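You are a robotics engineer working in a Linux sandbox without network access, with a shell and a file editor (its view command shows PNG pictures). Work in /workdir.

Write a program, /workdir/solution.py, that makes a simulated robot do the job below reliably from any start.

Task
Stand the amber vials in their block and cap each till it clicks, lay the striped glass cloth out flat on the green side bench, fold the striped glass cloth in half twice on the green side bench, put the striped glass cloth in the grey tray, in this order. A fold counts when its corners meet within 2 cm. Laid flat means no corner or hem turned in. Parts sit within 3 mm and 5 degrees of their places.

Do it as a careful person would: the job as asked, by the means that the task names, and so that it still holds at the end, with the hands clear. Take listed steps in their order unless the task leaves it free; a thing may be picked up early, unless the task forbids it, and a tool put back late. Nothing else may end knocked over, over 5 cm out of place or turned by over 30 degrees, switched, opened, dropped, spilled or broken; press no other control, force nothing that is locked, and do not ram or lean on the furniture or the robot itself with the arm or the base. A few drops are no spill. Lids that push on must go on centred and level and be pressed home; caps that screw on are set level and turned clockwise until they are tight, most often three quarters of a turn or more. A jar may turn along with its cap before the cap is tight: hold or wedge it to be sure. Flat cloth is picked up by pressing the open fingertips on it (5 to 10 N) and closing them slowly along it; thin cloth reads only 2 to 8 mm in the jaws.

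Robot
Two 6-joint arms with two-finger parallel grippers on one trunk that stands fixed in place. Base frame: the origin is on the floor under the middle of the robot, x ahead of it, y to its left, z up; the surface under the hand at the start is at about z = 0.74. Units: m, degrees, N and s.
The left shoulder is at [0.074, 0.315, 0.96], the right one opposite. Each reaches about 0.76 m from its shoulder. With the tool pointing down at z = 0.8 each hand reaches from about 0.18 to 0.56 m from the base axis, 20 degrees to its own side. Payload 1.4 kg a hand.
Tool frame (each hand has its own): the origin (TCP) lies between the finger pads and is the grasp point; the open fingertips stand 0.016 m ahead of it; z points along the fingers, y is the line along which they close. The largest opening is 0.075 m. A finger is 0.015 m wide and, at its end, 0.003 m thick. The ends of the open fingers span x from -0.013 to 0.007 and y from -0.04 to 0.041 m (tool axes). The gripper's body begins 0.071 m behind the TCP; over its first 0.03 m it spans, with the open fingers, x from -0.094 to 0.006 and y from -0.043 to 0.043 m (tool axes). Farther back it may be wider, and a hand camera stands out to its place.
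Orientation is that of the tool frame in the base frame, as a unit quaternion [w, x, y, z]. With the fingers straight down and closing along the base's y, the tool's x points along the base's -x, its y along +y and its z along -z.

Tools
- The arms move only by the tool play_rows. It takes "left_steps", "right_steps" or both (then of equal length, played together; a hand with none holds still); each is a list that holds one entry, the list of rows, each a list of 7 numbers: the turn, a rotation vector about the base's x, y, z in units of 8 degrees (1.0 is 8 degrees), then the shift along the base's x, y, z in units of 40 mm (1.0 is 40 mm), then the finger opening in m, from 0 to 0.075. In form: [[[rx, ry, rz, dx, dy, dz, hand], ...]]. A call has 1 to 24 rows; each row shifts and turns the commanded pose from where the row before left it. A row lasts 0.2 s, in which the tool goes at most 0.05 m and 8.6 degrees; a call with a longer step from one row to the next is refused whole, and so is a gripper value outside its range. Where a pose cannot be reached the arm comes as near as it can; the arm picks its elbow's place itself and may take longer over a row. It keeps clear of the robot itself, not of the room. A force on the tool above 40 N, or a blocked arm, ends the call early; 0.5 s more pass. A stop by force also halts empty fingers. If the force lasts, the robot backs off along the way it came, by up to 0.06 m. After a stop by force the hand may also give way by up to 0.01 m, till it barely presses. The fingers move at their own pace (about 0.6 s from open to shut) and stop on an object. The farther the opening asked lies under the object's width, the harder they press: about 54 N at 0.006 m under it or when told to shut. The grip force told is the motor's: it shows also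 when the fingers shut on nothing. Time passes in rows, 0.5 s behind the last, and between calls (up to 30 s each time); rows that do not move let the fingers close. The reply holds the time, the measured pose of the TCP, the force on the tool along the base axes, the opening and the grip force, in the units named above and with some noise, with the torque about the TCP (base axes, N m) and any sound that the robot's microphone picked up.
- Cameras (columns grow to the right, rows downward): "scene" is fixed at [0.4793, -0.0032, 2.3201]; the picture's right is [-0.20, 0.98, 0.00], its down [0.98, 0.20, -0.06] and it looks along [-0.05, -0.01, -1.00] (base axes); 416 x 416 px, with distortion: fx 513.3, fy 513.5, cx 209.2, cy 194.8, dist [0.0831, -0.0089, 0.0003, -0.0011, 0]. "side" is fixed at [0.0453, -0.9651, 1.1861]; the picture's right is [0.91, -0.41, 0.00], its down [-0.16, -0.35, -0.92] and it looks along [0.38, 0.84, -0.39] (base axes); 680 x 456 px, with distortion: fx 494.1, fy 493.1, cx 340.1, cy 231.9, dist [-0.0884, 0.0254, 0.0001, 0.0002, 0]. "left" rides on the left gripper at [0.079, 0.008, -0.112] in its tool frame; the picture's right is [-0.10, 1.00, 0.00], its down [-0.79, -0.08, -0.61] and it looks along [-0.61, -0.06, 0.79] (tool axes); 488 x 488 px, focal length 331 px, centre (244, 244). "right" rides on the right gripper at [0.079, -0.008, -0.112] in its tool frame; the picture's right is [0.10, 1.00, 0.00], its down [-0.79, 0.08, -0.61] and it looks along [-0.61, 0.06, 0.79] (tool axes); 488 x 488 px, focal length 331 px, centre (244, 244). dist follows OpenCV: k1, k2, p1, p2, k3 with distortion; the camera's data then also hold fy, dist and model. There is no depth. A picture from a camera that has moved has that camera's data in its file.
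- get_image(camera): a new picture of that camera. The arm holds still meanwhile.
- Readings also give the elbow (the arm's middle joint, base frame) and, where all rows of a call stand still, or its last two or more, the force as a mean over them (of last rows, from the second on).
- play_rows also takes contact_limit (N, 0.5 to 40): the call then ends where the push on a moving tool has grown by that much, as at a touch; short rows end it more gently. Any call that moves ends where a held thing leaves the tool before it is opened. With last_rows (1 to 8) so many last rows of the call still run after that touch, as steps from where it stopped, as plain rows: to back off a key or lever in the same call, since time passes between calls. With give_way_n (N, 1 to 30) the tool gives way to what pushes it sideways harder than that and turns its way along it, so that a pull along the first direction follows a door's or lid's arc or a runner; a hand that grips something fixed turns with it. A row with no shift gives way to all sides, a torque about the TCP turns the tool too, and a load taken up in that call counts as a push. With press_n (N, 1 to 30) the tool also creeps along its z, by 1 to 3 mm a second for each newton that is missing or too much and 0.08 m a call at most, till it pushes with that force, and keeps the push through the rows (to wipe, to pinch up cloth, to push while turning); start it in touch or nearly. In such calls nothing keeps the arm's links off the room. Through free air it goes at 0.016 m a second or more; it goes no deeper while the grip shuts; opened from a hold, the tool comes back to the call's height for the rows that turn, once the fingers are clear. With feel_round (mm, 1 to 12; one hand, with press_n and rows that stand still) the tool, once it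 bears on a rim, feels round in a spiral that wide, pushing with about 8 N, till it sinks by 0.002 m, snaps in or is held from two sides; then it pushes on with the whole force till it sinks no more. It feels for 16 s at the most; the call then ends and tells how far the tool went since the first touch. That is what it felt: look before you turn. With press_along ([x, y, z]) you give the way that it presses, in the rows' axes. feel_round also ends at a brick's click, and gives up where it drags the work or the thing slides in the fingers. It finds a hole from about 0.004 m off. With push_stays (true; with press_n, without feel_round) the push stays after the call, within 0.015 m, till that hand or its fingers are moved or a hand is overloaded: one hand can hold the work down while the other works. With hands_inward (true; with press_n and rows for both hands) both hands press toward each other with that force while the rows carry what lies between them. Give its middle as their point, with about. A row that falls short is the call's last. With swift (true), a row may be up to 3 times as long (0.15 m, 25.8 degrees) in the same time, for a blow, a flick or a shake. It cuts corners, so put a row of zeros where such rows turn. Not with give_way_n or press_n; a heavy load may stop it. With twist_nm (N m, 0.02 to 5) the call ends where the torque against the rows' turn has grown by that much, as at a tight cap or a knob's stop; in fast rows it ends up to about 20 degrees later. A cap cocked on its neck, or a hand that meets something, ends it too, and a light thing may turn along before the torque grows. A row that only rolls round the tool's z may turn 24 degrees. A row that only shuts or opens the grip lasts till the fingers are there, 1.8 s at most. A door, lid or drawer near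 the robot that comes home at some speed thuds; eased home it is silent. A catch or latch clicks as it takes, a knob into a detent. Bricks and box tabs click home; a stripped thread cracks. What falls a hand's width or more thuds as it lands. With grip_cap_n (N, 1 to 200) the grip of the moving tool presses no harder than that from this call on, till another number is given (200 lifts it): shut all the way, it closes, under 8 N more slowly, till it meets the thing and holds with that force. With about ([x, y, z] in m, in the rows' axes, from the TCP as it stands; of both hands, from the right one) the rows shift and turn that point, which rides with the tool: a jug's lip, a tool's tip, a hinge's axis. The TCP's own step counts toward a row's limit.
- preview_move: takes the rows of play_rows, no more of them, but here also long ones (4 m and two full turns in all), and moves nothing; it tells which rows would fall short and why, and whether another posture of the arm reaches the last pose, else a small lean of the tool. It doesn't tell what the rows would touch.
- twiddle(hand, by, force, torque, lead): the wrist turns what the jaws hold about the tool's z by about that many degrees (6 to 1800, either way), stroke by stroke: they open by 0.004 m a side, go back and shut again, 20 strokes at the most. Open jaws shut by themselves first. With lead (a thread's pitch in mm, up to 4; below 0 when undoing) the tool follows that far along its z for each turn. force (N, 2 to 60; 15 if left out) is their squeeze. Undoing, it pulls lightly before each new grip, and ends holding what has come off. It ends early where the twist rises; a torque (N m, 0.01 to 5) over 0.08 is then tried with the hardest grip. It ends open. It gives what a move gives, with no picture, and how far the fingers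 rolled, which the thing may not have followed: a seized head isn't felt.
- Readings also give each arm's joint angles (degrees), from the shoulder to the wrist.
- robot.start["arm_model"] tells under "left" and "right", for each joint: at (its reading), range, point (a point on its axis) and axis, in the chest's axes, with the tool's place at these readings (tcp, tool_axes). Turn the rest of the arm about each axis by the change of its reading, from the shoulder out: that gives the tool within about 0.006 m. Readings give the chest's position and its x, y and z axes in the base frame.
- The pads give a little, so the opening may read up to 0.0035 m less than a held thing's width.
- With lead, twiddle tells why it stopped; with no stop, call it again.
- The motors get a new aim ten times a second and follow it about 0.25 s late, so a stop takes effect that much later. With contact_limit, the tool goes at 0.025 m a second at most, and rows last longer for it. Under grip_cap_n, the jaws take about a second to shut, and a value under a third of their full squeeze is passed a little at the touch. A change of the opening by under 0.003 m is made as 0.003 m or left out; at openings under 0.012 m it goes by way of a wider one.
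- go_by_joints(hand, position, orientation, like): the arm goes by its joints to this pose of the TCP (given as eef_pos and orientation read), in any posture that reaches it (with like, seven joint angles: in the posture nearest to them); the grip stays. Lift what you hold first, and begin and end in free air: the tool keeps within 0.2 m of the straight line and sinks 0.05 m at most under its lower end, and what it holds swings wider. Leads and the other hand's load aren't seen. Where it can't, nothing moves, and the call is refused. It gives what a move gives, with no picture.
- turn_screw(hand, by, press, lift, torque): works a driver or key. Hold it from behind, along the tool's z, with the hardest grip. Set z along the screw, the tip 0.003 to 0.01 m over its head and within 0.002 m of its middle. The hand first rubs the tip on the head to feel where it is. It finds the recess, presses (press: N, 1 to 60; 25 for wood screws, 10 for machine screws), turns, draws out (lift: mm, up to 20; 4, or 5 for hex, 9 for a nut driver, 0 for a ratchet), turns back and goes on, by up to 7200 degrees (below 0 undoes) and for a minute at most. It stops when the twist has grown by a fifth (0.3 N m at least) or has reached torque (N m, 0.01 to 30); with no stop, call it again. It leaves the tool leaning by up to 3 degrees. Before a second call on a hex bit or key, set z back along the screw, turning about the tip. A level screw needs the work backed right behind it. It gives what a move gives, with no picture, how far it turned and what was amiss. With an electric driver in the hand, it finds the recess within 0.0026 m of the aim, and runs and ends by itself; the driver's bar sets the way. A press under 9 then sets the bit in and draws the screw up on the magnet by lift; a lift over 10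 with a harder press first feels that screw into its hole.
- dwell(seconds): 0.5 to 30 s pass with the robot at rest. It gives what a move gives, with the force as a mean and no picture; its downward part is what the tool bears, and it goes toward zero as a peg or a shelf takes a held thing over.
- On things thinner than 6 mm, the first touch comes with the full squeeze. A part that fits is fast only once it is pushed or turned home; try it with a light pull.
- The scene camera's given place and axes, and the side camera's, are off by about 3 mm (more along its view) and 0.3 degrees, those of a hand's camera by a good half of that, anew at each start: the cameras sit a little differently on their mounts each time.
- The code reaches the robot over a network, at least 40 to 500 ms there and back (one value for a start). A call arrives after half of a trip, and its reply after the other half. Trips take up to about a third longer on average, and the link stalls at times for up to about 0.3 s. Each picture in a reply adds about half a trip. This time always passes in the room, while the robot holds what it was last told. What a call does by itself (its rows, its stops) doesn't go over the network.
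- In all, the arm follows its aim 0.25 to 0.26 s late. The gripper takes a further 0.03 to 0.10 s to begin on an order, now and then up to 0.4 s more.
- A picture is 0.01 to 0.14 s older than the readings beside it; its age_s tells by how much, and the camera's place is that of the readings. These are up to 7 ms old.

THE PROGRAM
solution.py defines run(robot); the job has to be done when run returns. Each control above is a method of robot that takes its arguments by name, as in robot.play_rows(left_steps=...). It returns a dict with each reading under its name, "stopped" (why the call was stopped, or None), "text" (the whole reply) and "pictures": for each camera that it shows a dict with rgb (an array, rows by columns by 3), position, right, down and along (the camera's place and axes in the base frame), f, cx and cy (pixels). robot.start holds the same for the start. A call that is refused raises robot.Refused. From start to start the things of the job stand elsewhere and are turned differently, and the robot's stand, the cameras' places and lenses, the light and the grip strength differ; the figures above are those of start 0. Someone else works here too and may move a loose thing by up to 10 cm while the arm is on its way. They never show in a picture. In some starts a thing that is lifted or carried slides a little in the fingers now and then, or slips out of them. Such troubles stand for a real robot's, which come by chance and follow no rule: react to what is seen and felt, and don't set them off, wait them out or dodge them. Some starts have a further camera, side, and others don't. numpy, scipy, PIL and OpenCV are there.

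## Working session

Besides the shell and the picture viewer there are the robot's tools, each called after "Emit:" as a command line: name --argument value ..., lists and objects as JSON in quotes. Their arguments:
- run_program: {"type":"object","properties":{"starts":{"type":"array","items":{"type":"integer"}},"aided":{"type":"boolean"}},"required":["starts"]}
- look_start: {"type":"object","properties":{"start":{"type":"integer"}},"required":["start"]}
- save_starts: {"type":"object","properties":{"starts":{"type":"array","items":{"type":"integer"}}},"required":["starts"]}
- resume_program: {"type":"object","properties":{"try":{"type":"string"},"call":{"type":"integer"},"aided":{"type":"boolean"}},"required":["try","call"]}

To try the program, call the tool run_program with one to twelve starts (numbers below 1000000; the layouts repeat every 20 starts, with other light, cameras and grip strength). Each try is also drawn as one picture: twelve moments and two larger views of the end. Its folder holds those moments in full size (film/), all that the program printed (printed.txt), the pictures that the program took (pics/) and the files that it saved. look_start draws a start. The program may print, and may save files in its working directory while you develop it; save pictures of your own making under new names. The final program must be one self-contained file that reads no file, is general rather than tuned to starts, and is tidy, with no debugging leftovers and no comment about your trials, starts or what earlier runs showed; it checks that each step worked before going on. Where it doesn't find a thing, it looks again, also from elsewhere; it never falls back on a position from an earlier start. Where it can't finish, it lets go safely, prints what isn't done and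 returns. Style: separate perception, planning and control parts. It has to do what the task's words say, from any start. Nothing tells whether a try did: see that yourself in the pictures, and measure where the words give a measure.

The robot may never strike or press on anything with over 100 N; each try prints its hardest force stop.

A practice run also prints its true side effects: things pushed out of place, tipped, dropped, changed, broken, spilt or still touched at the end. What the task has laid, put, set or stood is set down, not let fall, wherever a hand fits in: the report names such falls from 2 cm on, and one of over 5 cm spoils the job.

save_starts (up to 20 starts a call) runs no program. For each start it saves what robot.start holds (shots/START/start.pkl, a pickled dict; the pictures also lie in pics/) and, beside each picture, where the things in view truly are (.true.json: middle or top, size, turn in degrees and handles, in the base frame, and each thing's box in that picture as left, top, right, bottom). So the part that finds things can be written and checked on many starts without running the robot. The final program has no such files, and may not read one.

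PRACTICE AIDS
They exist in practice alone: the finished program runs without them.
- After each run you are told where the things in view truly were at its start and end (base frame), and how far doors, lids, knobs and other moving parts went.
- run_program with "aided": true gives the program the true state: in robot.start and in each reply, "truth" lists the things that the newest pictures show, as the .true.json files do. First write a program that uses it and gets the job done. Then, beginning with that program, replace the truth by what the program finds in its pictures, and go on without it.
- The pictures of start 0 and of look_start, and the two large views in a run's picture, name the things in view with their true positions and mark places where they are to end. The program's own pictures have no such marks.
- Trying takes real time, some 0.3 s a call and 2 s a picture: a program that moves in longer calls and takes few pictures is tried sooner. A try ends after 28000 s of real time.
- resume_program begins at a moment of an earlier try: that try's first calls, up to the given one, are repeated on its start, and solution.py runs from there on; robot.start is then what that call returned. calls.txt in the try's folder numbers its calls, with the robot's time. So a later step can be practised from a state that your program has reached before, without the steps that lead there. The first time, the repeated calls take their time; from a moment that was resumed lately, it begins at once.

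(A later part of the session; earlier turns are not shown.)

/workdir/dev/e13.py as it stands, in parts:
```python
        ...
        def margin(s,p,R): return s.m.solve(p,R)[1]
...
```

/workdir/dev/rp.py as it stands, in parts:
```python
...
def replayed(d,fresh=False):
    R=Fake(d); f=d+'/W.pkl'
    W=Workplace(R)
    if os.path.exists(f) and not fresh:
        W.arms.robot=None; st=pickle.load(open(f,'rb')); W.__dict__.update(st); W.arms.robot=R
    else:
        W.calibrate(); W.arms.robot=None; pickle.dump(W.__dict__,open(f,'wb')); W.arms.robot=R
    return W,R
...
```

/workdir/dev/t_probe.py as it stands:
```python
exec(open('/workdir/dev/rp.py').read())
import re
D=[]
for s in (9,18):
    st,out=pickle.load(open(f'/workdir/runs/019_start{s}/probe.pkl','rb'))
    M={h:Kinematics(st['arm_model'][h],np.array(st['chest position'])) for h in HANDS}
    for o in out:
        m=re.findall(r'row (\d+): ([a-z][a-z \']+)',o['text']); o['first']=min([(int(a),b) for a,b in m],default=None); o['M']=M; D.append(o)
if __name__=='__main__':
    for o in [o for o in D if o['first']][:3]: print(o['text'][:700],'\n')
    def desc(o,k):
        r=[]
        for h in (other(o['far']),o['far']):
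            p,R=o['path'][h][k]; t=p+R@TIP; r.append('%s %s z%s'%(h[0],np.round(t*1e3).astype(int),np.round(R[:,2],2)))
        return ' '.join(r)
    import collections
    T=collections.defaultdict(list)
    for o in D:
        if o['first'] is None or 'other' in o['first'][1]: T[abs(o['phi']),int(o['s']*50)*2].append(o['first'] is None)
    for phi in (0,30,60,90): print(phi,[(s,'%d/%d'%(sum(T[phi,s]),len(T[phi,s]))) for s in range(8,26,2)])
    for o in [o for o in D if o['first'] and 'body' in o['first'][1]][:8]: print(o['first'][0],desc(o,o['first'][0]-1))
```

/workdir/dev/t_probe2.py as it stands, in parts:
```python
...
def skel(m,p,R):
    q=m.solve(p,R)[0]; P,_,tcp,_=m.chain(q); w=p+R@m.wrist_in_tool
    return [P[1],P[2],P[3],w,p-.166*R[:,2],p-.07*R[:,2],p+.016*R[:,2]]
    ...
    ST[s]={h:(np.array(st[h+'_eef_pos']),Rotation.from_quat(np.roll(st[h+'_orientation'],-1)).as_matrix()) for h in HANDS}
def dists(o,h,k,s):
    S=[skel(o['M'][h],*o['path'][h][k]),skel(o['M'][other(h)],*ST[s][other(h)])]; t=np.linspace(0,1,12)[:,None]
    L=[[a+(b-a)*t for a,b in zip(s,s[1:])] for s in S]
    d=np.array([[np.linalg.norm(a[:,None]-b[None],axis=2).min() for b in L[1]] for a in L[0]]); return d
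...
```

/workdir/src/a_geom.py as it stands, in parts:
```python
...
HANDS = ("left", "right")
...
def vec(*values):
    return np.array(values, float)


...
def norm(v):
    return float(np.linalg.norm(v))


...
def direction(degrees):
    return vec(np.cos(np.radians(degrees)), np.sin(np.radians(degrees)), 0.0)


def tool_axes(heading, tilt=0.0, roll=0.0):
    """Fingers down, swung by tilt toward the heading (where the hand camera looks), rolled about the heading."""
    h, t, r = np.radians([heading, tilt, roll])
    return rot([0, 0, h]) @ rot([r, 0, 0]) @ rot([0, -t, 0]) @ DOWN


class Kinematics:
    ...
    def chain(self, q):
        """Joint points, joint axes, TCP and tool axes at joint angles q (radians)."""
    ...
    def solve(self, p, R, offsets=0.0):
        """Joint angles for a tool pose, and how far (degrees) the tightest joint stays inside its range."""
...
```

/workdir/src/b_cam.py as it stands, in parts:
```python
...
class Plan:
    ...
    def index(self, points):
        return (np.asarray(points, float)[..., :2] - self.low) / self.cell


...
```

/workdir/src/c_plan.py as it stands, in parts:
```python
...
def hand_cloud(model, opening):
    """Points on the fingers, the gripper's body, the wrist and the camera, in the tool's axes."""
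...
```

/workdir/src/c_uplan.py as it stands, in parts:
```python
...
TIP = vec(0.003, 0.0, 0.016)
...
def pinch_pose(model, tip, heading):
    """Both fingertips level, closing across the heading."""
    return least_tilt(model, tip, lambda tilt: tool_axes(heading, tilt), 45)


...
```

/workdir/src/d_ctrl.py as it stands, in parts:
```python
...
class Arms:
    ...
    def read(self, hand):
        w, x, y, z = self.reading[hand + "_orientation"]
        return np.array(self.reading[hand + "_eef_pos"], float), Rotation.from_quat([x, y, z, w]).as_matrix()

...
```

```bash
cd /workdir; cat > dev/t_probe3.py <<'E'
src=open('/workdir/dev/t_probe2.py').read(); exec(src[:src.index('def dists')])
def dd(o,a,b):
    S=[skel(o['M']['left'],*a),skel(o['M']['right'],*b)]; t=np.linspace(0,1,12)[:,None]
    L=[[a+(b-a)*t for a,b in zip(s,s[1:])] for s in S]
    d=np.array([[np.linalg.norm(a[:,None]-b[None],axis=2).min() for b in L[1]] for a in L[0]]); return int(d.min()*1e3),divmod(int(d.argmin()),6)
import collections
print(collections.Counter(re.sub(r'[-\d.]+','#',o['text'])[:90] for o in D).most_common(12))
n=0
for i,o in enumerate(D):
    P=o['path']; d=dd(o,P['left'][-1],P['right'][-1])
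    if not o['first'] and d[0]<70: print('free',d,o['text'][:80]); 
B=[]
for o in D:
    if o['first'] and 'other' in o['first'][1]:
        P=o['path']; k=o['first'][0]-1; B.append((dd(o,P['left'][k],P['right'][k]),k,o['text'][0]))
print(sorted(B)[::2])
E
python3 dev/t_probe3.py
```

```text
[('every row is in reach', 424), ('left hand would fall short: row # (row #: the arm would meet the other arm; short by # m a', 36), ('left hand would fall short: row #, #, # (row #: the arm would meet the other arm; short by', 25), ('left hand would fall short: row #, # (row #: the arm would meet the other arm; short by # ', 14), ('right hand would fall short: row # (row #: the arm would meet the other arm; short by # m ', 5), ('left hand would fall short: row #, #, #, #, #, #, #, #, #, #, #, #, #, #, #, #, # (row #: ', 5), ('right hand would fall short: row #, #, #, #, #, #, #, #, #, #, #, #, #, #, #, # (row #: th', 3), ('right hand would fall short: row #, #, #, #, #, #, #, #, #, #, #, #, #, #, #, #, # (row #:', 2), ('right hand would fall short: row #, # (row #: the arm would meet the other arm; short by #', 2), ('left hand would fall short: row #, #, #, #, #, #, #, #, #, #, #, #, #, #, #, # (row #: the', 1), ('left hand would fall short: row #, #, #, #, #, #, # (row #: the arm would meet the other a', 1), ('right hand would fall short: row #, #, #, #, #, #, #, # (row #: the arm would meet the rob', 1)]
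free (44, (2, 1)) every row is in reach
free (14, (1, 1)) every row is in reach
free (11, (2, 1)) every row is in reach
free (42, (1, 1)) every row is in reach
free (3, (1, 2)) every row is in reach
free (52, (2, 3)) every row is in reach
free (69, (3, 2)) every row is in reach
free (31, (1, 1)) every row is in reach
free (56, (2, 1)) every row is in reach
free (33, (1, 1)) every row is in reach
free (27, (1, 1)) every row is in reach
free (24, (1, 1)) every row is in reach
free (39, (1, 1)) every row is in reach
free (62, (1, 1)) every row is in reach
free (59, (1, 1)) every row is in reach
free (49, (2, 3)) every row is in reach
free (39, (2, 3)) every row is in reach
free (58, (1, 1)) every row is in reach
free (6, (1, 1)) every row is in reach
free (18, (2, 1)) every row is in reach
free (50, (2, 3)) every row is in reach
free (64, (1, 1)) every row is in reach
[((57, (1, 1)), 12, 'l'), ((74, (1, 1)), 13, 'l'), ((81, (1, 1)), 11, 'l'), ((82, (1, 1)), 15, 'l'), ((85, (5, 5)), 16, 'l'), ((91, (3, 2)), 13, 'r'), ((92, (5, 5)), 15, 'l'), ((97, (1, 2)), 14, 'l'), ((98, (1, 1)), 15, 'l'), ((100, (3, 2)), 2, 'l'), ((102, (3, 2)), 16, 'r'), ((103, (4, 5)), 12, 'l'), ((104, (3, 2)), 11, 'l'), ((104, (5, 5)), 14, 'l'), ((105, (2, 4)), 14, 'l'), ((106, (3, 2)), 15, 'l'), ((107, (5, 5)), 16, 'l'), ((109, (5, 5)), 16, 'l'), ((113, (1, 1)), 6, 'l'), ((113, (2, 1)), 10, 'l'), ((114, (3, 2)), 8, 'l'), ((116, (2, 1)), 10, 'l'), ((117, (1, 2)), 6, 'l'), ((117, (2, 1)), 16, 'l'), ((117, (5, 5)), 14, 'l'), ((119, (1, 2)), 13, 'l'), ((121, (2, 3)), 16, 'l'), ((123, (1, 1)), 7, 'l'), ((123, (2, 2)), 11, 'l'), ((124, (2, 2)), 16, 'l'), ((126, (2, 3)), 14, 'l'), ((127, (2, 2)), 12, 'l'), ((129, (1, 1)), 12, 'l'), ((129, (3, 2)), 7, 'l'), ((130, (5, 5)), 13, 'l'), ((133, (1, 1)), 6, 'l'), ((133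, (2, 1)), 14, 'l'), ((135, (2, 1)), 15, 'l'), ((138, (5, 5)), 12, 'l'), ((151, (1, 2)), 13, 'r'), ((166, (2, 1)), 16, 'l'), ((174, (1, 2)), 14, 'l')]
```

```bash
cd /workdir
cat > dev/t_pair.py <<'E'
exec(open('/workdir/dev/rp.py').read())
from scipy.spatial import cKDTree
W,R=replayed('/workdir/runs/018_start18'); M=W.models
def body(h,pose,op):
    m=M[h]; p,R=pose; P=m.chain(m.solve(p,R)[0])[0]; w=p+R@m.wrist_in_tool
    caps=np.vstack([np.linspace(a,b,12) for a,b in ((P[1],P[2]),(P[2],P[3]),(P[3],w),(w,p-.166*R[:,2]))])
    c=p+hand_cloud(m,op)@R.T
    return np.vstack([caps,c]),np.r_[np.full(len(caps),.038),np.zeros(len(c))]
def gap(poses,op):
    (a,ra),(b,rb)=[body(h,poses[h],op) for h in HANDS]
    d=np.linalg.norm(a[:,None]-b[None],axis=2)-ra[:,None]-rb[None]; i,j=np.unravel_index(d.argmin(),d.shape)
    return int(d.min()*1e3),('c' if ra[i] else 'h')+('c' if rb[j] else 'h')
def tl(R): return int(np.degrees(np.arccos(-R[2,2])))
if __name__=='__main__':
  for name,xn,s,op in (('f1',.345,.29,.05),('f1',.345,.26,.05),('f2',.35,.205,.07),('f2',.37,.205,.07),('f2',.35,.19,.07)):
    for y in (0,.06,.12):
      out=[]
      for phi in (0,20,40):
        for tn in (20,35):
            tipn=vec(xn,y-s/2*np.sin(np.radians(phi)),.76); tipf=tipn+s*direction(phi)
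            F=pinch_pose(M['left'],tipf,phi); Rn=tool_axes(phi,tn); N=(tipn-Rn@TIP,Rn)
            out.append('%d/%d:%s'%(phi,tn,'-' if F is None or M['right'].margin(*N)<2 else '%d%s t%d'%(*gap({'left':F,'right':N},op),tl(F[1]))))
      print(name,xn,s,y,'  '.join(out))
E
python3 dev/t_pair.py
```

```text
f1 0.345 0.29 0 0/20:47cc t39  0/35:64ch t39  20/20:70hh t34  20/35:100hh t34  40/20:97hh t15  40/35:121hh t15
f1 0.345 0.29 0.06 0/20:36cc t31  0/35:59cc t31  20/20:78hh t25  20/35:105hh t25  40/20:117hh t6  40/35:141hh t6
f1 0.345 0.29 0.12 0/20:16cc t25  0/35:34cc t25  20/20:88hh t19  20/35:101ch t19  40/20:126hh t2  40/35:150hh t2
f1 0.345 0.26 0 0/20:43hh t32  0/35:70ch t32  20/20:46hh t27  20/35:74hh t27  40/20:86hh t7  40/35:110hh t7
f1 0.345 0.26 0.06 0/20:35cc t24  0/35:58cc t24  20/20:62hh t18  20/35:85hh t18  40/20:103hh t0  40/35:126hh t0
f1 0.345 0.26 0.12 0/20:15cc t19  0/35:34cc t19  20/20:75hh t13  20/35:96hh t13  40/20:103hh t0  40/35:126hh t0
f2 0.35 0.205 0 0/20:13hh t21  0/35:29hh t21  20/20:22hh t15  20/35:39hh t15  40/20:52hh t0  40/35:72hh t0
f2 0.35 0.205 0.06 0/20:24hh t13  0/35:43hh t13  20/20:37hh t6  20/35:59hh t6  40/20:52hh t0  40/35:72hh t0
f2 0.35 0.205 0.12 0/20:12cc t8  0/35:31cc t8  20/20:48hh t1  20/35:69hh t1  40/20:52hh t0  40/35:72hh t0
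f2 0.37 0.205 0 0/20:15hh t25  0/35:28hh t25  20/20:13hh t21  20/35:29hh t21  40/20:45hh t3  40/35:66hh t3
f2 0.37 0.205 0.06 0/20:17hh t18  0/35:34hh t18  20/20:26hh t12  20/35:47hh t12  40/20:52hh t0  40/35:72hh t0
f2 0.37 0.205 0.12 0/20:7cc t12  0/35:27cc t12  20/20:37hh t6  20/35:59hh t6  40/20:52hh t0  40/35:72hh t0
f2 0.35 0.19 0 0/20:14hh t18  0/35:20hh t18  20/20:16hh t11  20/35:35hh t11  40/20:39hh t0  40/35:58hh t0
f2 0.35 0.19 0.06 0/20:17hh t10  0/35:37hh t10  20/20:32hh t3  20/35:51hh t3  40/20:39hh t0  40/35:58hh t0
f2 0.35 0.19 0.12 0/20:11cc t4  0/35:31cc t4  20/20:39hh t0  20/35:58hh t0  40/20:39hh t0  40/35:58hh t0
```

```bash
cd /workdir && ls -la src dev && cat dev/mk.sh
```

```text
dev:
total 9284
drwxr-xr-x 3 agent agent    4096 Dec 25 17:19 .
drwxr-xr-x 9 agent agent    4096 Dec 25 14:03 ..
-rw-r--r-- 1 agent agent     469 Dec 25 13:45 alt.py
-rw-r--r-- 1 agent agent    1213 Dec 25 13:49 cal.pkl
-rw-r--r-- 1 agent agent     318 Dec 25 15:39 cal.py
-rw-r--r-- 1 agent agent    3015 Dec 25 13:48 cal_true.pkl
-rw-r--r-- 1 agent agent     492 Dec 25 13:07 crop.py
-rw-r--r-- 1 agent agent    3692 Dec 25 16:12 dry.py
-rw-r--r-- 1 agent agent    1250 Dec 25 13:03 e1.py
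-rw-r--r-- 1 agent agent    2770 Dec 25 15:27 e10.py
-rw-r--r-- 1 agent agent     488 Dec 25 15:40 e11.py
-rw-r--r-- 1 agent agent    1224 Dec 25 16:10 e12.py
-rw-r--r-- 1 agent agent    1672 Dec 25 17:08 e13.py
-rw-r--r-- 1 agent agent    2630 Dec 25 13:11 e2.py
-rw-r--r-- 1 agent agent    3132 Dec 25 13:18 e3.py
-rw-r--r-- 1 agent agent    3516 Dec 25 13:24 e4.py
-rw-r--r-- 1 agent agent    1612 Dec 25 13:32 e5.py
-rw-r--r-- 1 agent agent     629 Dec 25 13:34 e6.py
-rw-r--r-- 1 agent agent     108 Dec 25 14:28 e7.py
-rw-r--r-- 1 agent agent    2543 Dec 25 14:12 e8.py
-rw-r--r-- 1 agent agent    1132 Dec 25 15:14 e9.py
-rw-r--r-- 1 agent agent    1111 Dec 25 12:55 k0.py
-rw-r--r-- 1 agent agent     734 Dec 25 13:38 ld.py
-rw-r--r-- 1 agent agent    1353 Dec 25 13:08 lib.py
-rw-r--r-- 1 agent agent    1956 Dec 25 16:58 looks.py
-rw-r--r-- 1 agent agent   14679 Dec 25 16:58 looks_018.pkl
-rw-r--r-- 1 agent agent  628145 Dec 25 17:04 m0.png
-rw-r--r-- 1 agent agent  961826 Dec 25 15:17 m1.png
-rw-r--r-- 1 agent agent 1237394 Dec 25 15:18 m2.png
-rw-r--r-- 1 agent agent 2353186 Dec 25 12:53 m3.png
-rw-r--r-- 1 agent agent 2373196 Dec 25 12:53 m4.png
-rwxr-xr-x 1 agent agent     457 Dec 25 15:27 mk.sh
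-rw-r--r-- 1 agent agent     651 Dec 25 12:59 mo.py
-rw-r--r-- 1 agent agent     549 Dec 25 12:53 mont.py
-rw-r--r-- 1 agent agent    6695 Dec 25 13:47 old_ctrl.py
-rw-r--r-- 1 agent agent     709 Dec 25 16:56 pic.py
-rw-r--r-- 1 agent agent 1171874 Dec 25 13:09 pnp.pkl
-rw-r--r-- 1 agent agent    1653 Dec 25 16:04 rp.py
-rw-r--r-- 1 agent agent     790 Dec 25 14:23 t_b.py
-rw-r--r-- 1 agent agent     644 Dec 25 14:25 t_b2.py
-rw-r--r-- 1 agent agent    2405 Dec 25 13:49 t_c.py
-rw-r--r-- 1 agent agent     926 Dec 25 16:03 t_col.py
-rw-r--r-- 1 agent agent    1417 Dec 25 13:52 t_d.py
-rw-r--r-- 1 agent agent     762 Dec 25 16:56 t_diag.py
-rw-r--r-- 1 agent agent     733 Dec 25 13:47 t_e.py
-rw-r--r-- 1 agent agent    1004 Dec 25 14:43 t_f.py
-rw-r--r-- 1 agent agent    2794 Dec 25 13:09 t_fit.py
-rw-r--r-- 1 agent agent     911 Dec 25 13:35 t_g.py
-rw-r--r-- 1 agent agent    1417 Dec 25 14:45 t_g2.py
-rw-r--r-- 1 agent agent     618 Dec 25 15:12 t_h.py
-rw-r--r-- 1 agent agent     858 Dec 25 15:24 t_heap.py
-rw-r--r-- 1 agent agent    1010 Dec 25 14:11 t_j.py
-rw-r--r-- 1 agent agent    1323 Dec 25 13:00 t_k.py
-rw-r--r-- 1 agent agent    3259 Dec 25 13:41 t_k2.py
-rw-r--r-- 1 agent agent    1120 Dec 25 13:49 t_lag.py
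-rw-r--r-- 1 agent agent     669 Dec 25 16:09 t_lay.py
-rw-r--r-- 1 agent agent     641 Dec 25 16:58 t_look.py
-rw-r--r-- 1 agent agent     700 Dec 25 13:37 t_m.py
-rw-r--r-- 1 agent agent    1641 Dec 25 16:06 t_map.py
-rw-r--r-- 1 agent agent    1148 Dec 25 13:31 t_o.py
-rw-r--r-- 1 agent agent    1026 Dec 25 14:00 t_p.py
-rw-r--r-- 1 agent agent    1353 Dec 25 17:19 t_pair.py
-rw-r--r-- 1 agent agent    3501 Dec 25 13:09 t_pnp.py
-rw-r--r-- 1 agent agent    1140 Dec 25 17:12 t_probe.py
-rw-r--r-- 1 agent agent    1625 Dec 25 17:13 t_probe2.py
-rw-r--r-- 1 agent agent     834 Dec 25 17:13 t_probe3.py
-rw-r--r-- 1 agent agent    1150 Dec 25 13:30 t_r2.py
-rw-r--r-- 1 agent agent    1441 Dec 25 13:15 t_room.py
-rw-r--r-- 1 agent agent     557 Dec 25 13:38 t_s.py
-rw-r--r-- 1 agent agent    1397 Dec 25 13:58 t_stiff.py
-rw-r--r-- 1 agent agent    1320 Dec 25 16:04 t_str.py
-rw-r--r-- 1 agent agent     539 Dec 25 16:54 t_tail.py
-rw-r--r-- 1 agent agent     884 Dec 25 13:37 t_tip.py
-rw-r--r-- 1 agent agent     542 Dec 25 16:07 t_v.py
-rw-r--r-- 1 agent agent    1106 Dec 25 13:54 t_v2.py
-rw-r--r-- 1 agent agent    1243 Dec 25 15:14 t_w.py
-rw-r--r-- 1 agent agent    1597 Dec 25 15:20 t_z.py
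-rw-r--r-- 1 agent agent    1798 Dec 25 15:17 t_z2.py
drwxr-xr-x 2 agent agent    4096 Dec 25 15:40 tickets
-rw-r--r-- 1 agent agent  430274 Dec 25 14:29 v.png
-rw-r--r-- 1 agent agent    4245 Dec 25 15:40 x_cloth.py
-rw-r--r-- 1 agent agent    1342 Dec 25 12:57 x_core.py
-rw-r--r-- 1 agent agent    3794 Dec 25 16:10 x_log.py

src:
total 132
drwxr-xr-x 2 agent agent  4096 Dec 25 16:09 .
drwxr-xr-x 9 agent agent  4096 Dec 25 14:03 ..
-rw-r--r-- 1 agent agent  7626 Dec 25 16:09 a_geom.py
-rw-r--r-- 1 agent agent  7989 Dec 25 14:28 b_cam.py
-rw-r--r-- 1 agent agent 11805 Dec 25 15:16 b_survey.py
-rw-r--r-- 1 agent agent  7656 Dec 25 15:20 b_things.py
-rw-r--r-- 1 agent agent  9908 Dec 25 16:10 b_ucloth.py
-rw-r--r-- 1 agent agent  8546 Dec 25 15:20 c_plan.py
-rw-r--r-- 1 agent agent  4045 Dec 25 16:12 c_uplan.py
-rw-r--r-- 1 agent agent  8437 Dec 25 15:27 d_ctrl.py
-rw-r--r-- 1 agent agent  4908 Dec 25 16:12 d_ucloth.py
-rw-r--r-- 1 agent agent 19577 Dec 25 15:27 e_job.py
-rw-r--r-- 1 agent agent 17435 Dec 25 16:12 e_ucloth.py
#!/bin/bash
# mk.sh exp [rundir]: builds solution.py for an experiment
cd /workdir
cat src/a_geom.py src/b_cam.py src/b_survey.py src/b_things.py $(ls src/b_u*.py src/[c-e]_*.py 2>/dev/null) dev/x_log.py > solution.py
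if [ -n "$2" ]; then python3 - "$2" >> solution.py <<'PY'
import pickle,sys
s=pickle.load(open(sys.argv[1]+'/log.pkl','rb'))[0][2]
print('START0=',repr(pickle.dumps(s)))
PY
fi
cat dev/$1.py >> solution.py
python3 -m py_compile solution.py
```

```bash
cd /workdir && cat src/a_geom* src/b_cam*
```

```text
import copy

import cv2
import numpy as np
from scipy import ndimage
from scipy.optimize import least_squares, linear_sum_assignment
from scipy.spatial.transform import Rotation

# =====================================================================================================
# Geometry and kinematics
# =====================================================================================================

HANDS = ("left", "right")
BENCH_Z = 0.74
OPEN = 0.075
UP = np.array([0.0, 0.0, 1.0])
DOWN = np.diag([-1.0, 1.0, -1.0])


def vec(*values):
    return np.array(values, float)


def unit(v):
    v = np.asarray(v, float)
    return v / max(np.linalg.norm(v), 1e-12)


def norm(v):
    return float(np.linalg.norm(v))


def at_height(p, z):
    return vec(p[0], p[1], z)


def rot(v):
    return cv2.Rodrigues(np.asarray(v, float))[0]


def rotvec(R):
    return Rotation.from_matrix(R).as_rotvec()


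def wrap(degrees):
    return (degrees + 180.0) % 360.0 - 180.0


def bearing(v):
    return float(np.degrees(np.arctan2(v[1], v[0])))


def direction(degrees):
    return vec(np.cos(np.radians(degrees)), np.sin(np.radians(degrees)), 0.0)


def tool_axes(heading, tilt=0.0, roll=0.0):
    """Fingers down, swung by tilt toward the heading (where the hand camera looks), rolled about the heading."""
    h, t, r = np.radians([heading, tilt, roll])
    return rot([0, 0, h]) @ rot([r, 0, 0]) @ rot([0, -t, 0]) @ DOWN


class Kinematics:
    """One arm's joint chain, from the arm model that the robot reports."""

    def __init__(self, model, chest):
        used = [0, 1, 3, 4, 5, 6]
        points = np.array(model["point"], float)[used] + chest
        axes = np.array([unit(model["axis"][i]) for i in used])
        tcp, R = np.array(model["tcp"], float) + chest, np.array(model["tool_axes"], float).T
        for j, angle in enumerate(np.radians(np.array(model["at"])[used])):
            back = rot(-angle * axes[j])
            points[j + 1:] = points[j] + (points[j + 1:] - points[j]) @ back.T
            axes[j + 1:] = axes[j + 1:] @ back.T
            tcp, R = points[j] + back @ (tcp - points[j]), back @ R
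        self.points, self.axes, self.tcp, self.R = points, np.round(axes), tcp, np.round(R)
        self.limits = np.radians(np.array(model["range"], float)[used])
        self.base = points[0, :2]
        self.wrist = vec(points[5, 0], points[0, 1], points[5, 2])
        self.wrist_in_tool = self.R.T @ (self.wrist - tcp)

    def chain(self, q):
        """Joint points, joint axes, TCP and tool axes at joint angles q (radians)."""
        R, shift = np.eye(3), np.zeros(3)
        points, axes = np.empty((6, 3)), np.empty((6, 3))
        for j in range(6):
            points[j], axes[j] = R @ self.points[j] + shift, R @ self.axes[j]
            R = R @ rot(q[j] * self.axes[j])
            shift = points[j] - R @ self.points[j]
        return points, axes, R @ self.tcp + shift, R @ self.R

    def forward(self, q):
        return self.chain(q)[2:]

    def solve(self, p, R, offsets=0.0):
        """Joint angles for a tool pose, and how far (degrees) the tightest joint stays inside its range."""
        P = self.points
        wrist = p + R @ self.wrist_in_tool
        out = wrist[:2] - self.base
        swing = np.arctan2(out[1], out[0])
        local = rot([0, 0, -swing]) @ R
        pitch = np.arctan2(local[0, 2], local[2, 2]) % (2 * np.pi)
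        yaw = np.arccos(np.clip(local[1, 2] * self.R[1, 2], -1, 1))
        rest = (rot([0, pitch, 0]) @ rot(yaw * self.axes[4])).T @ local @ self.R.T
        roll = np.arctan2(rest[0, 2], rest[0, 0])
        last = self.wrist[2] - P[3, 2]
        r = np.hypot(*out) - (P[1, 0] - P[0, 0]) - last * np.sin(pitch)
        z = wrist[2] - P[1, 2] - last * np.cos(pitch)
        upper, fore = P[2, 2] - P[1, 2], np.hypot(*(P[3] - P[2])[[0, 2]])
        cosine = (r * r + z * z - upper ** 2 - fore ** 2) / (2 * upper * fore)
        bend = np.arccos(np.clip(cosine, -1, 1))
        shoulder = np.arctan2(r, z) - np.arctan2(fore * np.sin(bend), upper + fore * np.cos(bend))
        elbow = bend - np.arctan2(*(P[3] - P[2])[[0, 2]])
        q = vec(swing * self.axes[0, 2], shoulder, elbow, pitch - shoulder - elbow, yaw, roll)
        read = q - offsets
        margin = min((read - self.limits[:, 0]).min(), (self.limits[:, 1] - read).min(), (bend - 0.2) / 2)
        return q, float(np.degrees(margin)) - 100 * max(cosine - 1, 0)

    def radial(self, p):
        return bearing(np.asarray(p)[:2] - self.base)

    def distance(self, p):
        return norm(np.asarray(p)[:2] - self.base)


class ArmModel(Kinematics):
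    """Kinematics with what calibration finds: joint offsets, sag, the camera's seat and the error at mid-reach."""

    USUAL = np.r_[np.radians([0, -0.3, 0.8, 0, 0, 0, 0.45, 0.15]), np.zeros(9)]
    SPREAD = np.r_[np.radians([0.6, 0.5, 0.8, 2.0, 2.0, 2.0, 0.25, 0.15]), 0.0018, 0.0018, 0.0025, [0.003] * 3,
                   [0.002] * 3]

    def __init__(self, start, hand):
        super().__init__(start["arm_model"][hand], np.array(start["chest position"], float))
        picture, model = start["pictures"][hand], start["arm_model"][hand]
        tool = Rotation.from_matrix(np.array(model["tool_axes"], float).T).as_matrix()
        camera = Rotation.from_matrix(np.column_stack([picture[k] for k in ("right", "down", "along")])).as_matrix()
        self.seat = tool.T @ (np.array(picture["position"]) - start[hand + "_eef_pos"]), tool.T @ camera
        self.errors = self.USUAL.copy()
        self.middle = vec(self.base[0] + 0.39, self.base[1], 0.8)
        self.middle_joints, self.shifts = self.solve(self.middle, DOWN)[0], {}

    def shift(self):
        """The offset of the whole arm with which its error at mid-reach is the calibrated one."""
        key, q = self.errors[:8].tobytes(), self.middle_joints
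        if key not in self.shifts:
            self.shifts = {key: self.middle - self.forward(q + self.deviation(q))[0]}
        return self.shifts[key] + self.errors[14:]

    def deviation(self, q):
        e = self.errors
        return e[:6] + vec(0, e[6] * (np.sin(q[1]) - 0.6), 0, e[7] * np.tanh(4 * np.sin(q[1:4].sum())), 0, 0)

    def pose(self, q):
        """The tool's true pose at the joint readings q."""
        p, R = self.forward(q + self.deviation(q))
        return p + self.shift(), R

    def joints(self, p, R):
        """The joint readings at which the tool truly has this pose."""
        q = self.solve(p - self.shift(), R)[0]
        return q - self.deviation(q - self.deviation(q))

    def margin(self, p, R):
        return self.solve(p - self.shift(), R, self.errors[:6])[1]

    def true_seat(self):
        return self.seat[0] + self.seat[1] @ self.errors[8:11], self.seat[1] @ rot(self.errors[11:14])

    def camera(self, p, R):
        position, axes = self.true_seat()
        return p + R @ position, R @ axes


FINGERTIPS = np.array([[0.004, -0.0395, 0.0139], [0.004, 0.0395, 0.0139]])


def gripper_slabs(opening):
    """The fingers and the gripper's body as convex pieces of eight corners each, in the tool's axes."""
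    fin = [(0.016, -0.007, 0.003), (-0.004, -0.024, 0.009), (-0.026, -0.05, 0.017), (-0.045, -0.094, 0.028),
           (-0.058, -0.094, 0.028)]
    slabs = [[(x, side * (opening / 2 + y), z) for z, far, thick in pair for x in (0.007, far) for y in (0, thick)]
             for pair in zip(fin, fin[1:]) for side in (-1, 1)]
    for zs, half in (((-0.056, -0.068), opening / 2 + 0.028), ((-0.068, -0.085), 0.048)):
        slabs.append([(x, y, z) for z in zs for x in (0.007, -0.094) for y in (-half, half)])
    return np.array(slabs)


# =====================================================================================================
# Perception: cameras, colours and edges
# =====================================================================================================

class View:
    """A picture with its camera's lens and pose (axes: right, down, along as columns)."""

    range = 3.0

    def __init__(self, picture):
        self.rgb = np.asarray(picture["rgb"])
        self.position = np.array(picture["position"], float)
        axes = np.column_stack([picture["right"], picture["down"], picture["along"]])
        self.axes = Rotation.from_matrix(axes).as_matrix()
        self.focal = vec(picture["f"], picture.get("fy", picture["f"]))
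        self.centre = vec(picture["cx"], picture["cy"]) - 0.5
        self.dist = np.array(picture.get("dist", np.zeros(5)), float)
        self.clear = np.ones(self.rgb.shape[:2], np.float32)
        self.measure_colours()

    def measure_colours(self):
        """Logarithms of brightness and of colour ratios, the latter freed of the camera's cast by the bench's colour."""
        logs = np.log(cv2.GaussianBlur(self.rgb.astype(np.float32), (0, 0), 0.6) + 8.0)
        self.light = logs.mean(axis=2)
        self.green = logs[..., 1] - 0.5 * (logs[..., 0] + logs[..., 2])
        self.bench_green = float(np.clip(np.percentile(self.green[self.clear > 0], 90), 0.17, 0.26))
        bench = (self.green > 0.75 * self.bench_green) & (self.green < 0.3) & (self.clear > 0)
        warm = logs[..., 0] - logs[..., 2]
        self.bench_light = float(np.median(self.light[bench] if bench.sum() > 500 else self.light))
        warm -= np.median(warm[bench]) + 0.07 if bench.sum() > 500 else 0.0
        self.red, self.amber = warm / 2 - self.green, warm / 2 + self.green

    def hide(self, points, border):
        """Marks the picture of a convex thing as telling nothing."""
        shape = np.zeros(self.clear.shape, np.uint8)
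        cv2.fillConvexPoly(shape, cv2.convexHull(np.round(self.project(points)).astype(np.int32)), 1)
        self.clear[cv2.dilate(shape, np.ones((2 * border + 1,) * 2, np.uint8)) > 0] = 0

    def project(self, points, pose=None):
        position, axes = pose or (self.position, self.axes)
        local = (np.asarray(points, float) - position) @ axes
        xy = local[..., :2] / np.maximum(local[..., 2:], 1e-3)
        return self.distort(xy) * self.focal + self.centre

    def distort(self, xy):
        if not self.dist.any():
            return xy
        k1, k2, p1, p2, k3 = self.dist
        x, y = xy[..., 0], xy[..., 1]
        r2 = np.minimum(x * x + y * y, 2.0)
        gain = 1 + r2 * (k1 + r2 * (k2 + r2 * k3))
        return np.stack([x * gain + 2 * p1 * x * y + p2 * (r2 + 2 * x * x),
                         y * gain + 2 * p2 * x * y + p1 * (r2 + 2 * y * y)], axis=-1)

    def rays(self, pixels):
        seen = (np.asarray(pixels, float) - self.centre) / self.focal
        xy = seen
        for _ in range(6):
            xy = xy + seen - self.distort(xy)
        return np.concatenate([xy, np.ones_like(xy[..., :1])], axis=-1) @ self.axes.T

    def on_plane(self, pixels, z):
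        rays = self.rays(pixels)
        return self.position + rays * (z - self.position[2]) / np.minimum(rays[..., 2:], -1e-3)


class HandView(View):
    """A hand camera's picture. Its pose follows the arm's calibration; the gripper is masked out."""

    range = 0.8

    def __init__(self, picture, model, opening, border=7):
        super().__init__(picture)
        self.model, self.opening, self.play = model, opening, np.zeros(6)
        tool = self.axes @ model.seat[1].T
        self.joints = model.solve(self.position - tool @ model.seat[0], tool)[0]
        for slab in gripper_slabs(opening):
            cv2.fillConvexPoly(self.clear, cv2.convexHull(self.project(slab, model.true_seat()).astype(np.int32)), 0)
        self.clear[380:] = 0
        self.clear = cv2.erode(self.clear, np.ones((2 * border + 1,) * 2, np.uint8))
        self.measure_colours()
        self.refresh()

    def refresh(self):
        self.tool = self.model.pose(self.joints + self.play)
        self.position, self.axes = self.model.camera(*self.tool)
        return self


def sample(image, pixels, outside=0.0):
    pixels = np.asarray(pixels, float)
    return ndimage.map_coordinates(image, [pixels[..., 1], pixels[..., 0]], order=1, cval=outside)


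def greenness(view, pixels):
    """1 on the bare bench, 0 on things that are not green, nan where the picture does not tell."""
    level = np.clip(sample(view.green, pixels) / view.bench_green, 0.0, 1.0)
    return np.where(sample(view.clear, pixels) > 0.99, level, np.nan)


class Plan:
    """A square grid over the bench, for seeing pictures from above."""

    def __init__(self, low, high, cell):
        self.low, self.cell = np.asarray(low, float)[:2], cell
        self.xy = np.stack(np.meshgrid(*(np.arange(low[i], high[i], cell) for i in (0, 1)), indexing="ij"), axis=-1)

    def pixels(self, view, z):
        return view.project(np.dstack([self.xy, np.full(self.xy.shape[:2], z)]))

    def point(self, index, z=BENCH_Z):
        return at_height(self.low + np.asarray(index, float) * self.cell, z)

    def index(self, points):
        return (np.asarray(points, float)[..., :2] - self.low) / self.cell


def trace_edges(view, image, points, normals, reach, tangents=None):
    """Searches across a projected outline for where the image rises outward, or a list of images changes either way.

    Gives those pixels, the directions of the search and which of them were found."""
    start = view.project(points)
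    along = view.project(points + 1e-4 * (np.cross(UP, normals) if tangents is None else tangents)) - start
    across = along[:, ::-1] * (1, -1) / np.maximum(np.linalg.norm(along, axis=1, keepdims=True), 1e-9)
    across *= np.sign(np.sum((view.project(points + 1e-4 * normals) - start) * across, axis=1))[:, None]
    steps = np.arange(-reach - 1.0, reach + 1.01, 0.5)
    pixels = start[:, None] + steps[None, :, None] * across[:, None]
    values = np.array([sample(layer, pixels) for layer in (image if isinstance(image, list) else [image])])
    rise = values[..., 4:] - values[..., :-4]
    rise = np.linalg.norm(rise, axis=0) if isinstance(image, list) else rise[0]
    best = rise.argmax(axis=1)
    inner = np.clip(best, 1, rise.shape[1] - 2)
    a, b, c = (rise[np.arange(len(points)), inner + k] for k in (-1, 0, 1))
    offset = steps[2:-2][inner] + 0.25 * np.clip((a - c) / np.minimum(a - 2 * b + c, -1e-6), -1, 1)
    found = (b > 0.06) & (best == inner) & (sample(view.clear, pixels).min(axis=1) > 0.99)
    return start + offset[:, None] * across, across, found


def largest(mask):
    labels, count = ndimage.label(mask)
    return labels == np.argmax(np.bincount(labels.ravel())[1:]) + 1 if count else mask


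def peaks(score, least, apart, most):
    """Indices of the highest local maxima."""
    found = np.argwhere((score >= least) & (score == ndimage.maximum_filter(score, 2 * apart + 1)))
    return found[np.argsort(-score[tuple(found.T)])[:most]]


def find_fingertips(views):
    """Pixels of the two open fingertips, which stand dark at the same place in all these pictures of one hand."""
    light = np.percentile([v.light for v in views], 75, axis=0).astype(np.float32)
    tips = []
    for u, v in np.round(views[0].project(FINGERTIPS, views[0].model.seat)).astype(int):
        patch = cv2.resize(light[v - 28:v + 32, u - 30:u + 30], None, fx=4, fy=4, interpolation=cv2.INTER_CUBIC)
        labels = ndimage.label(patch < (np.percentile(patch, 3) + np.median(patch[:60])) / 2)[0]
        rows, columns = np.nonzero(labels == np.argmax(np.bincount(labels[-1], minlength=2)[1:]) + 1)
        if len(rows) < 500 or rows.min() == 0:
            return None
        end = rows < rows.min() + 32
        tips.append((vec(columns[end].mean(), rows[end].mean()) + 0.5) / 4 - 0.5 + (u - 30, v - 28))
    return np.array(tips)
```

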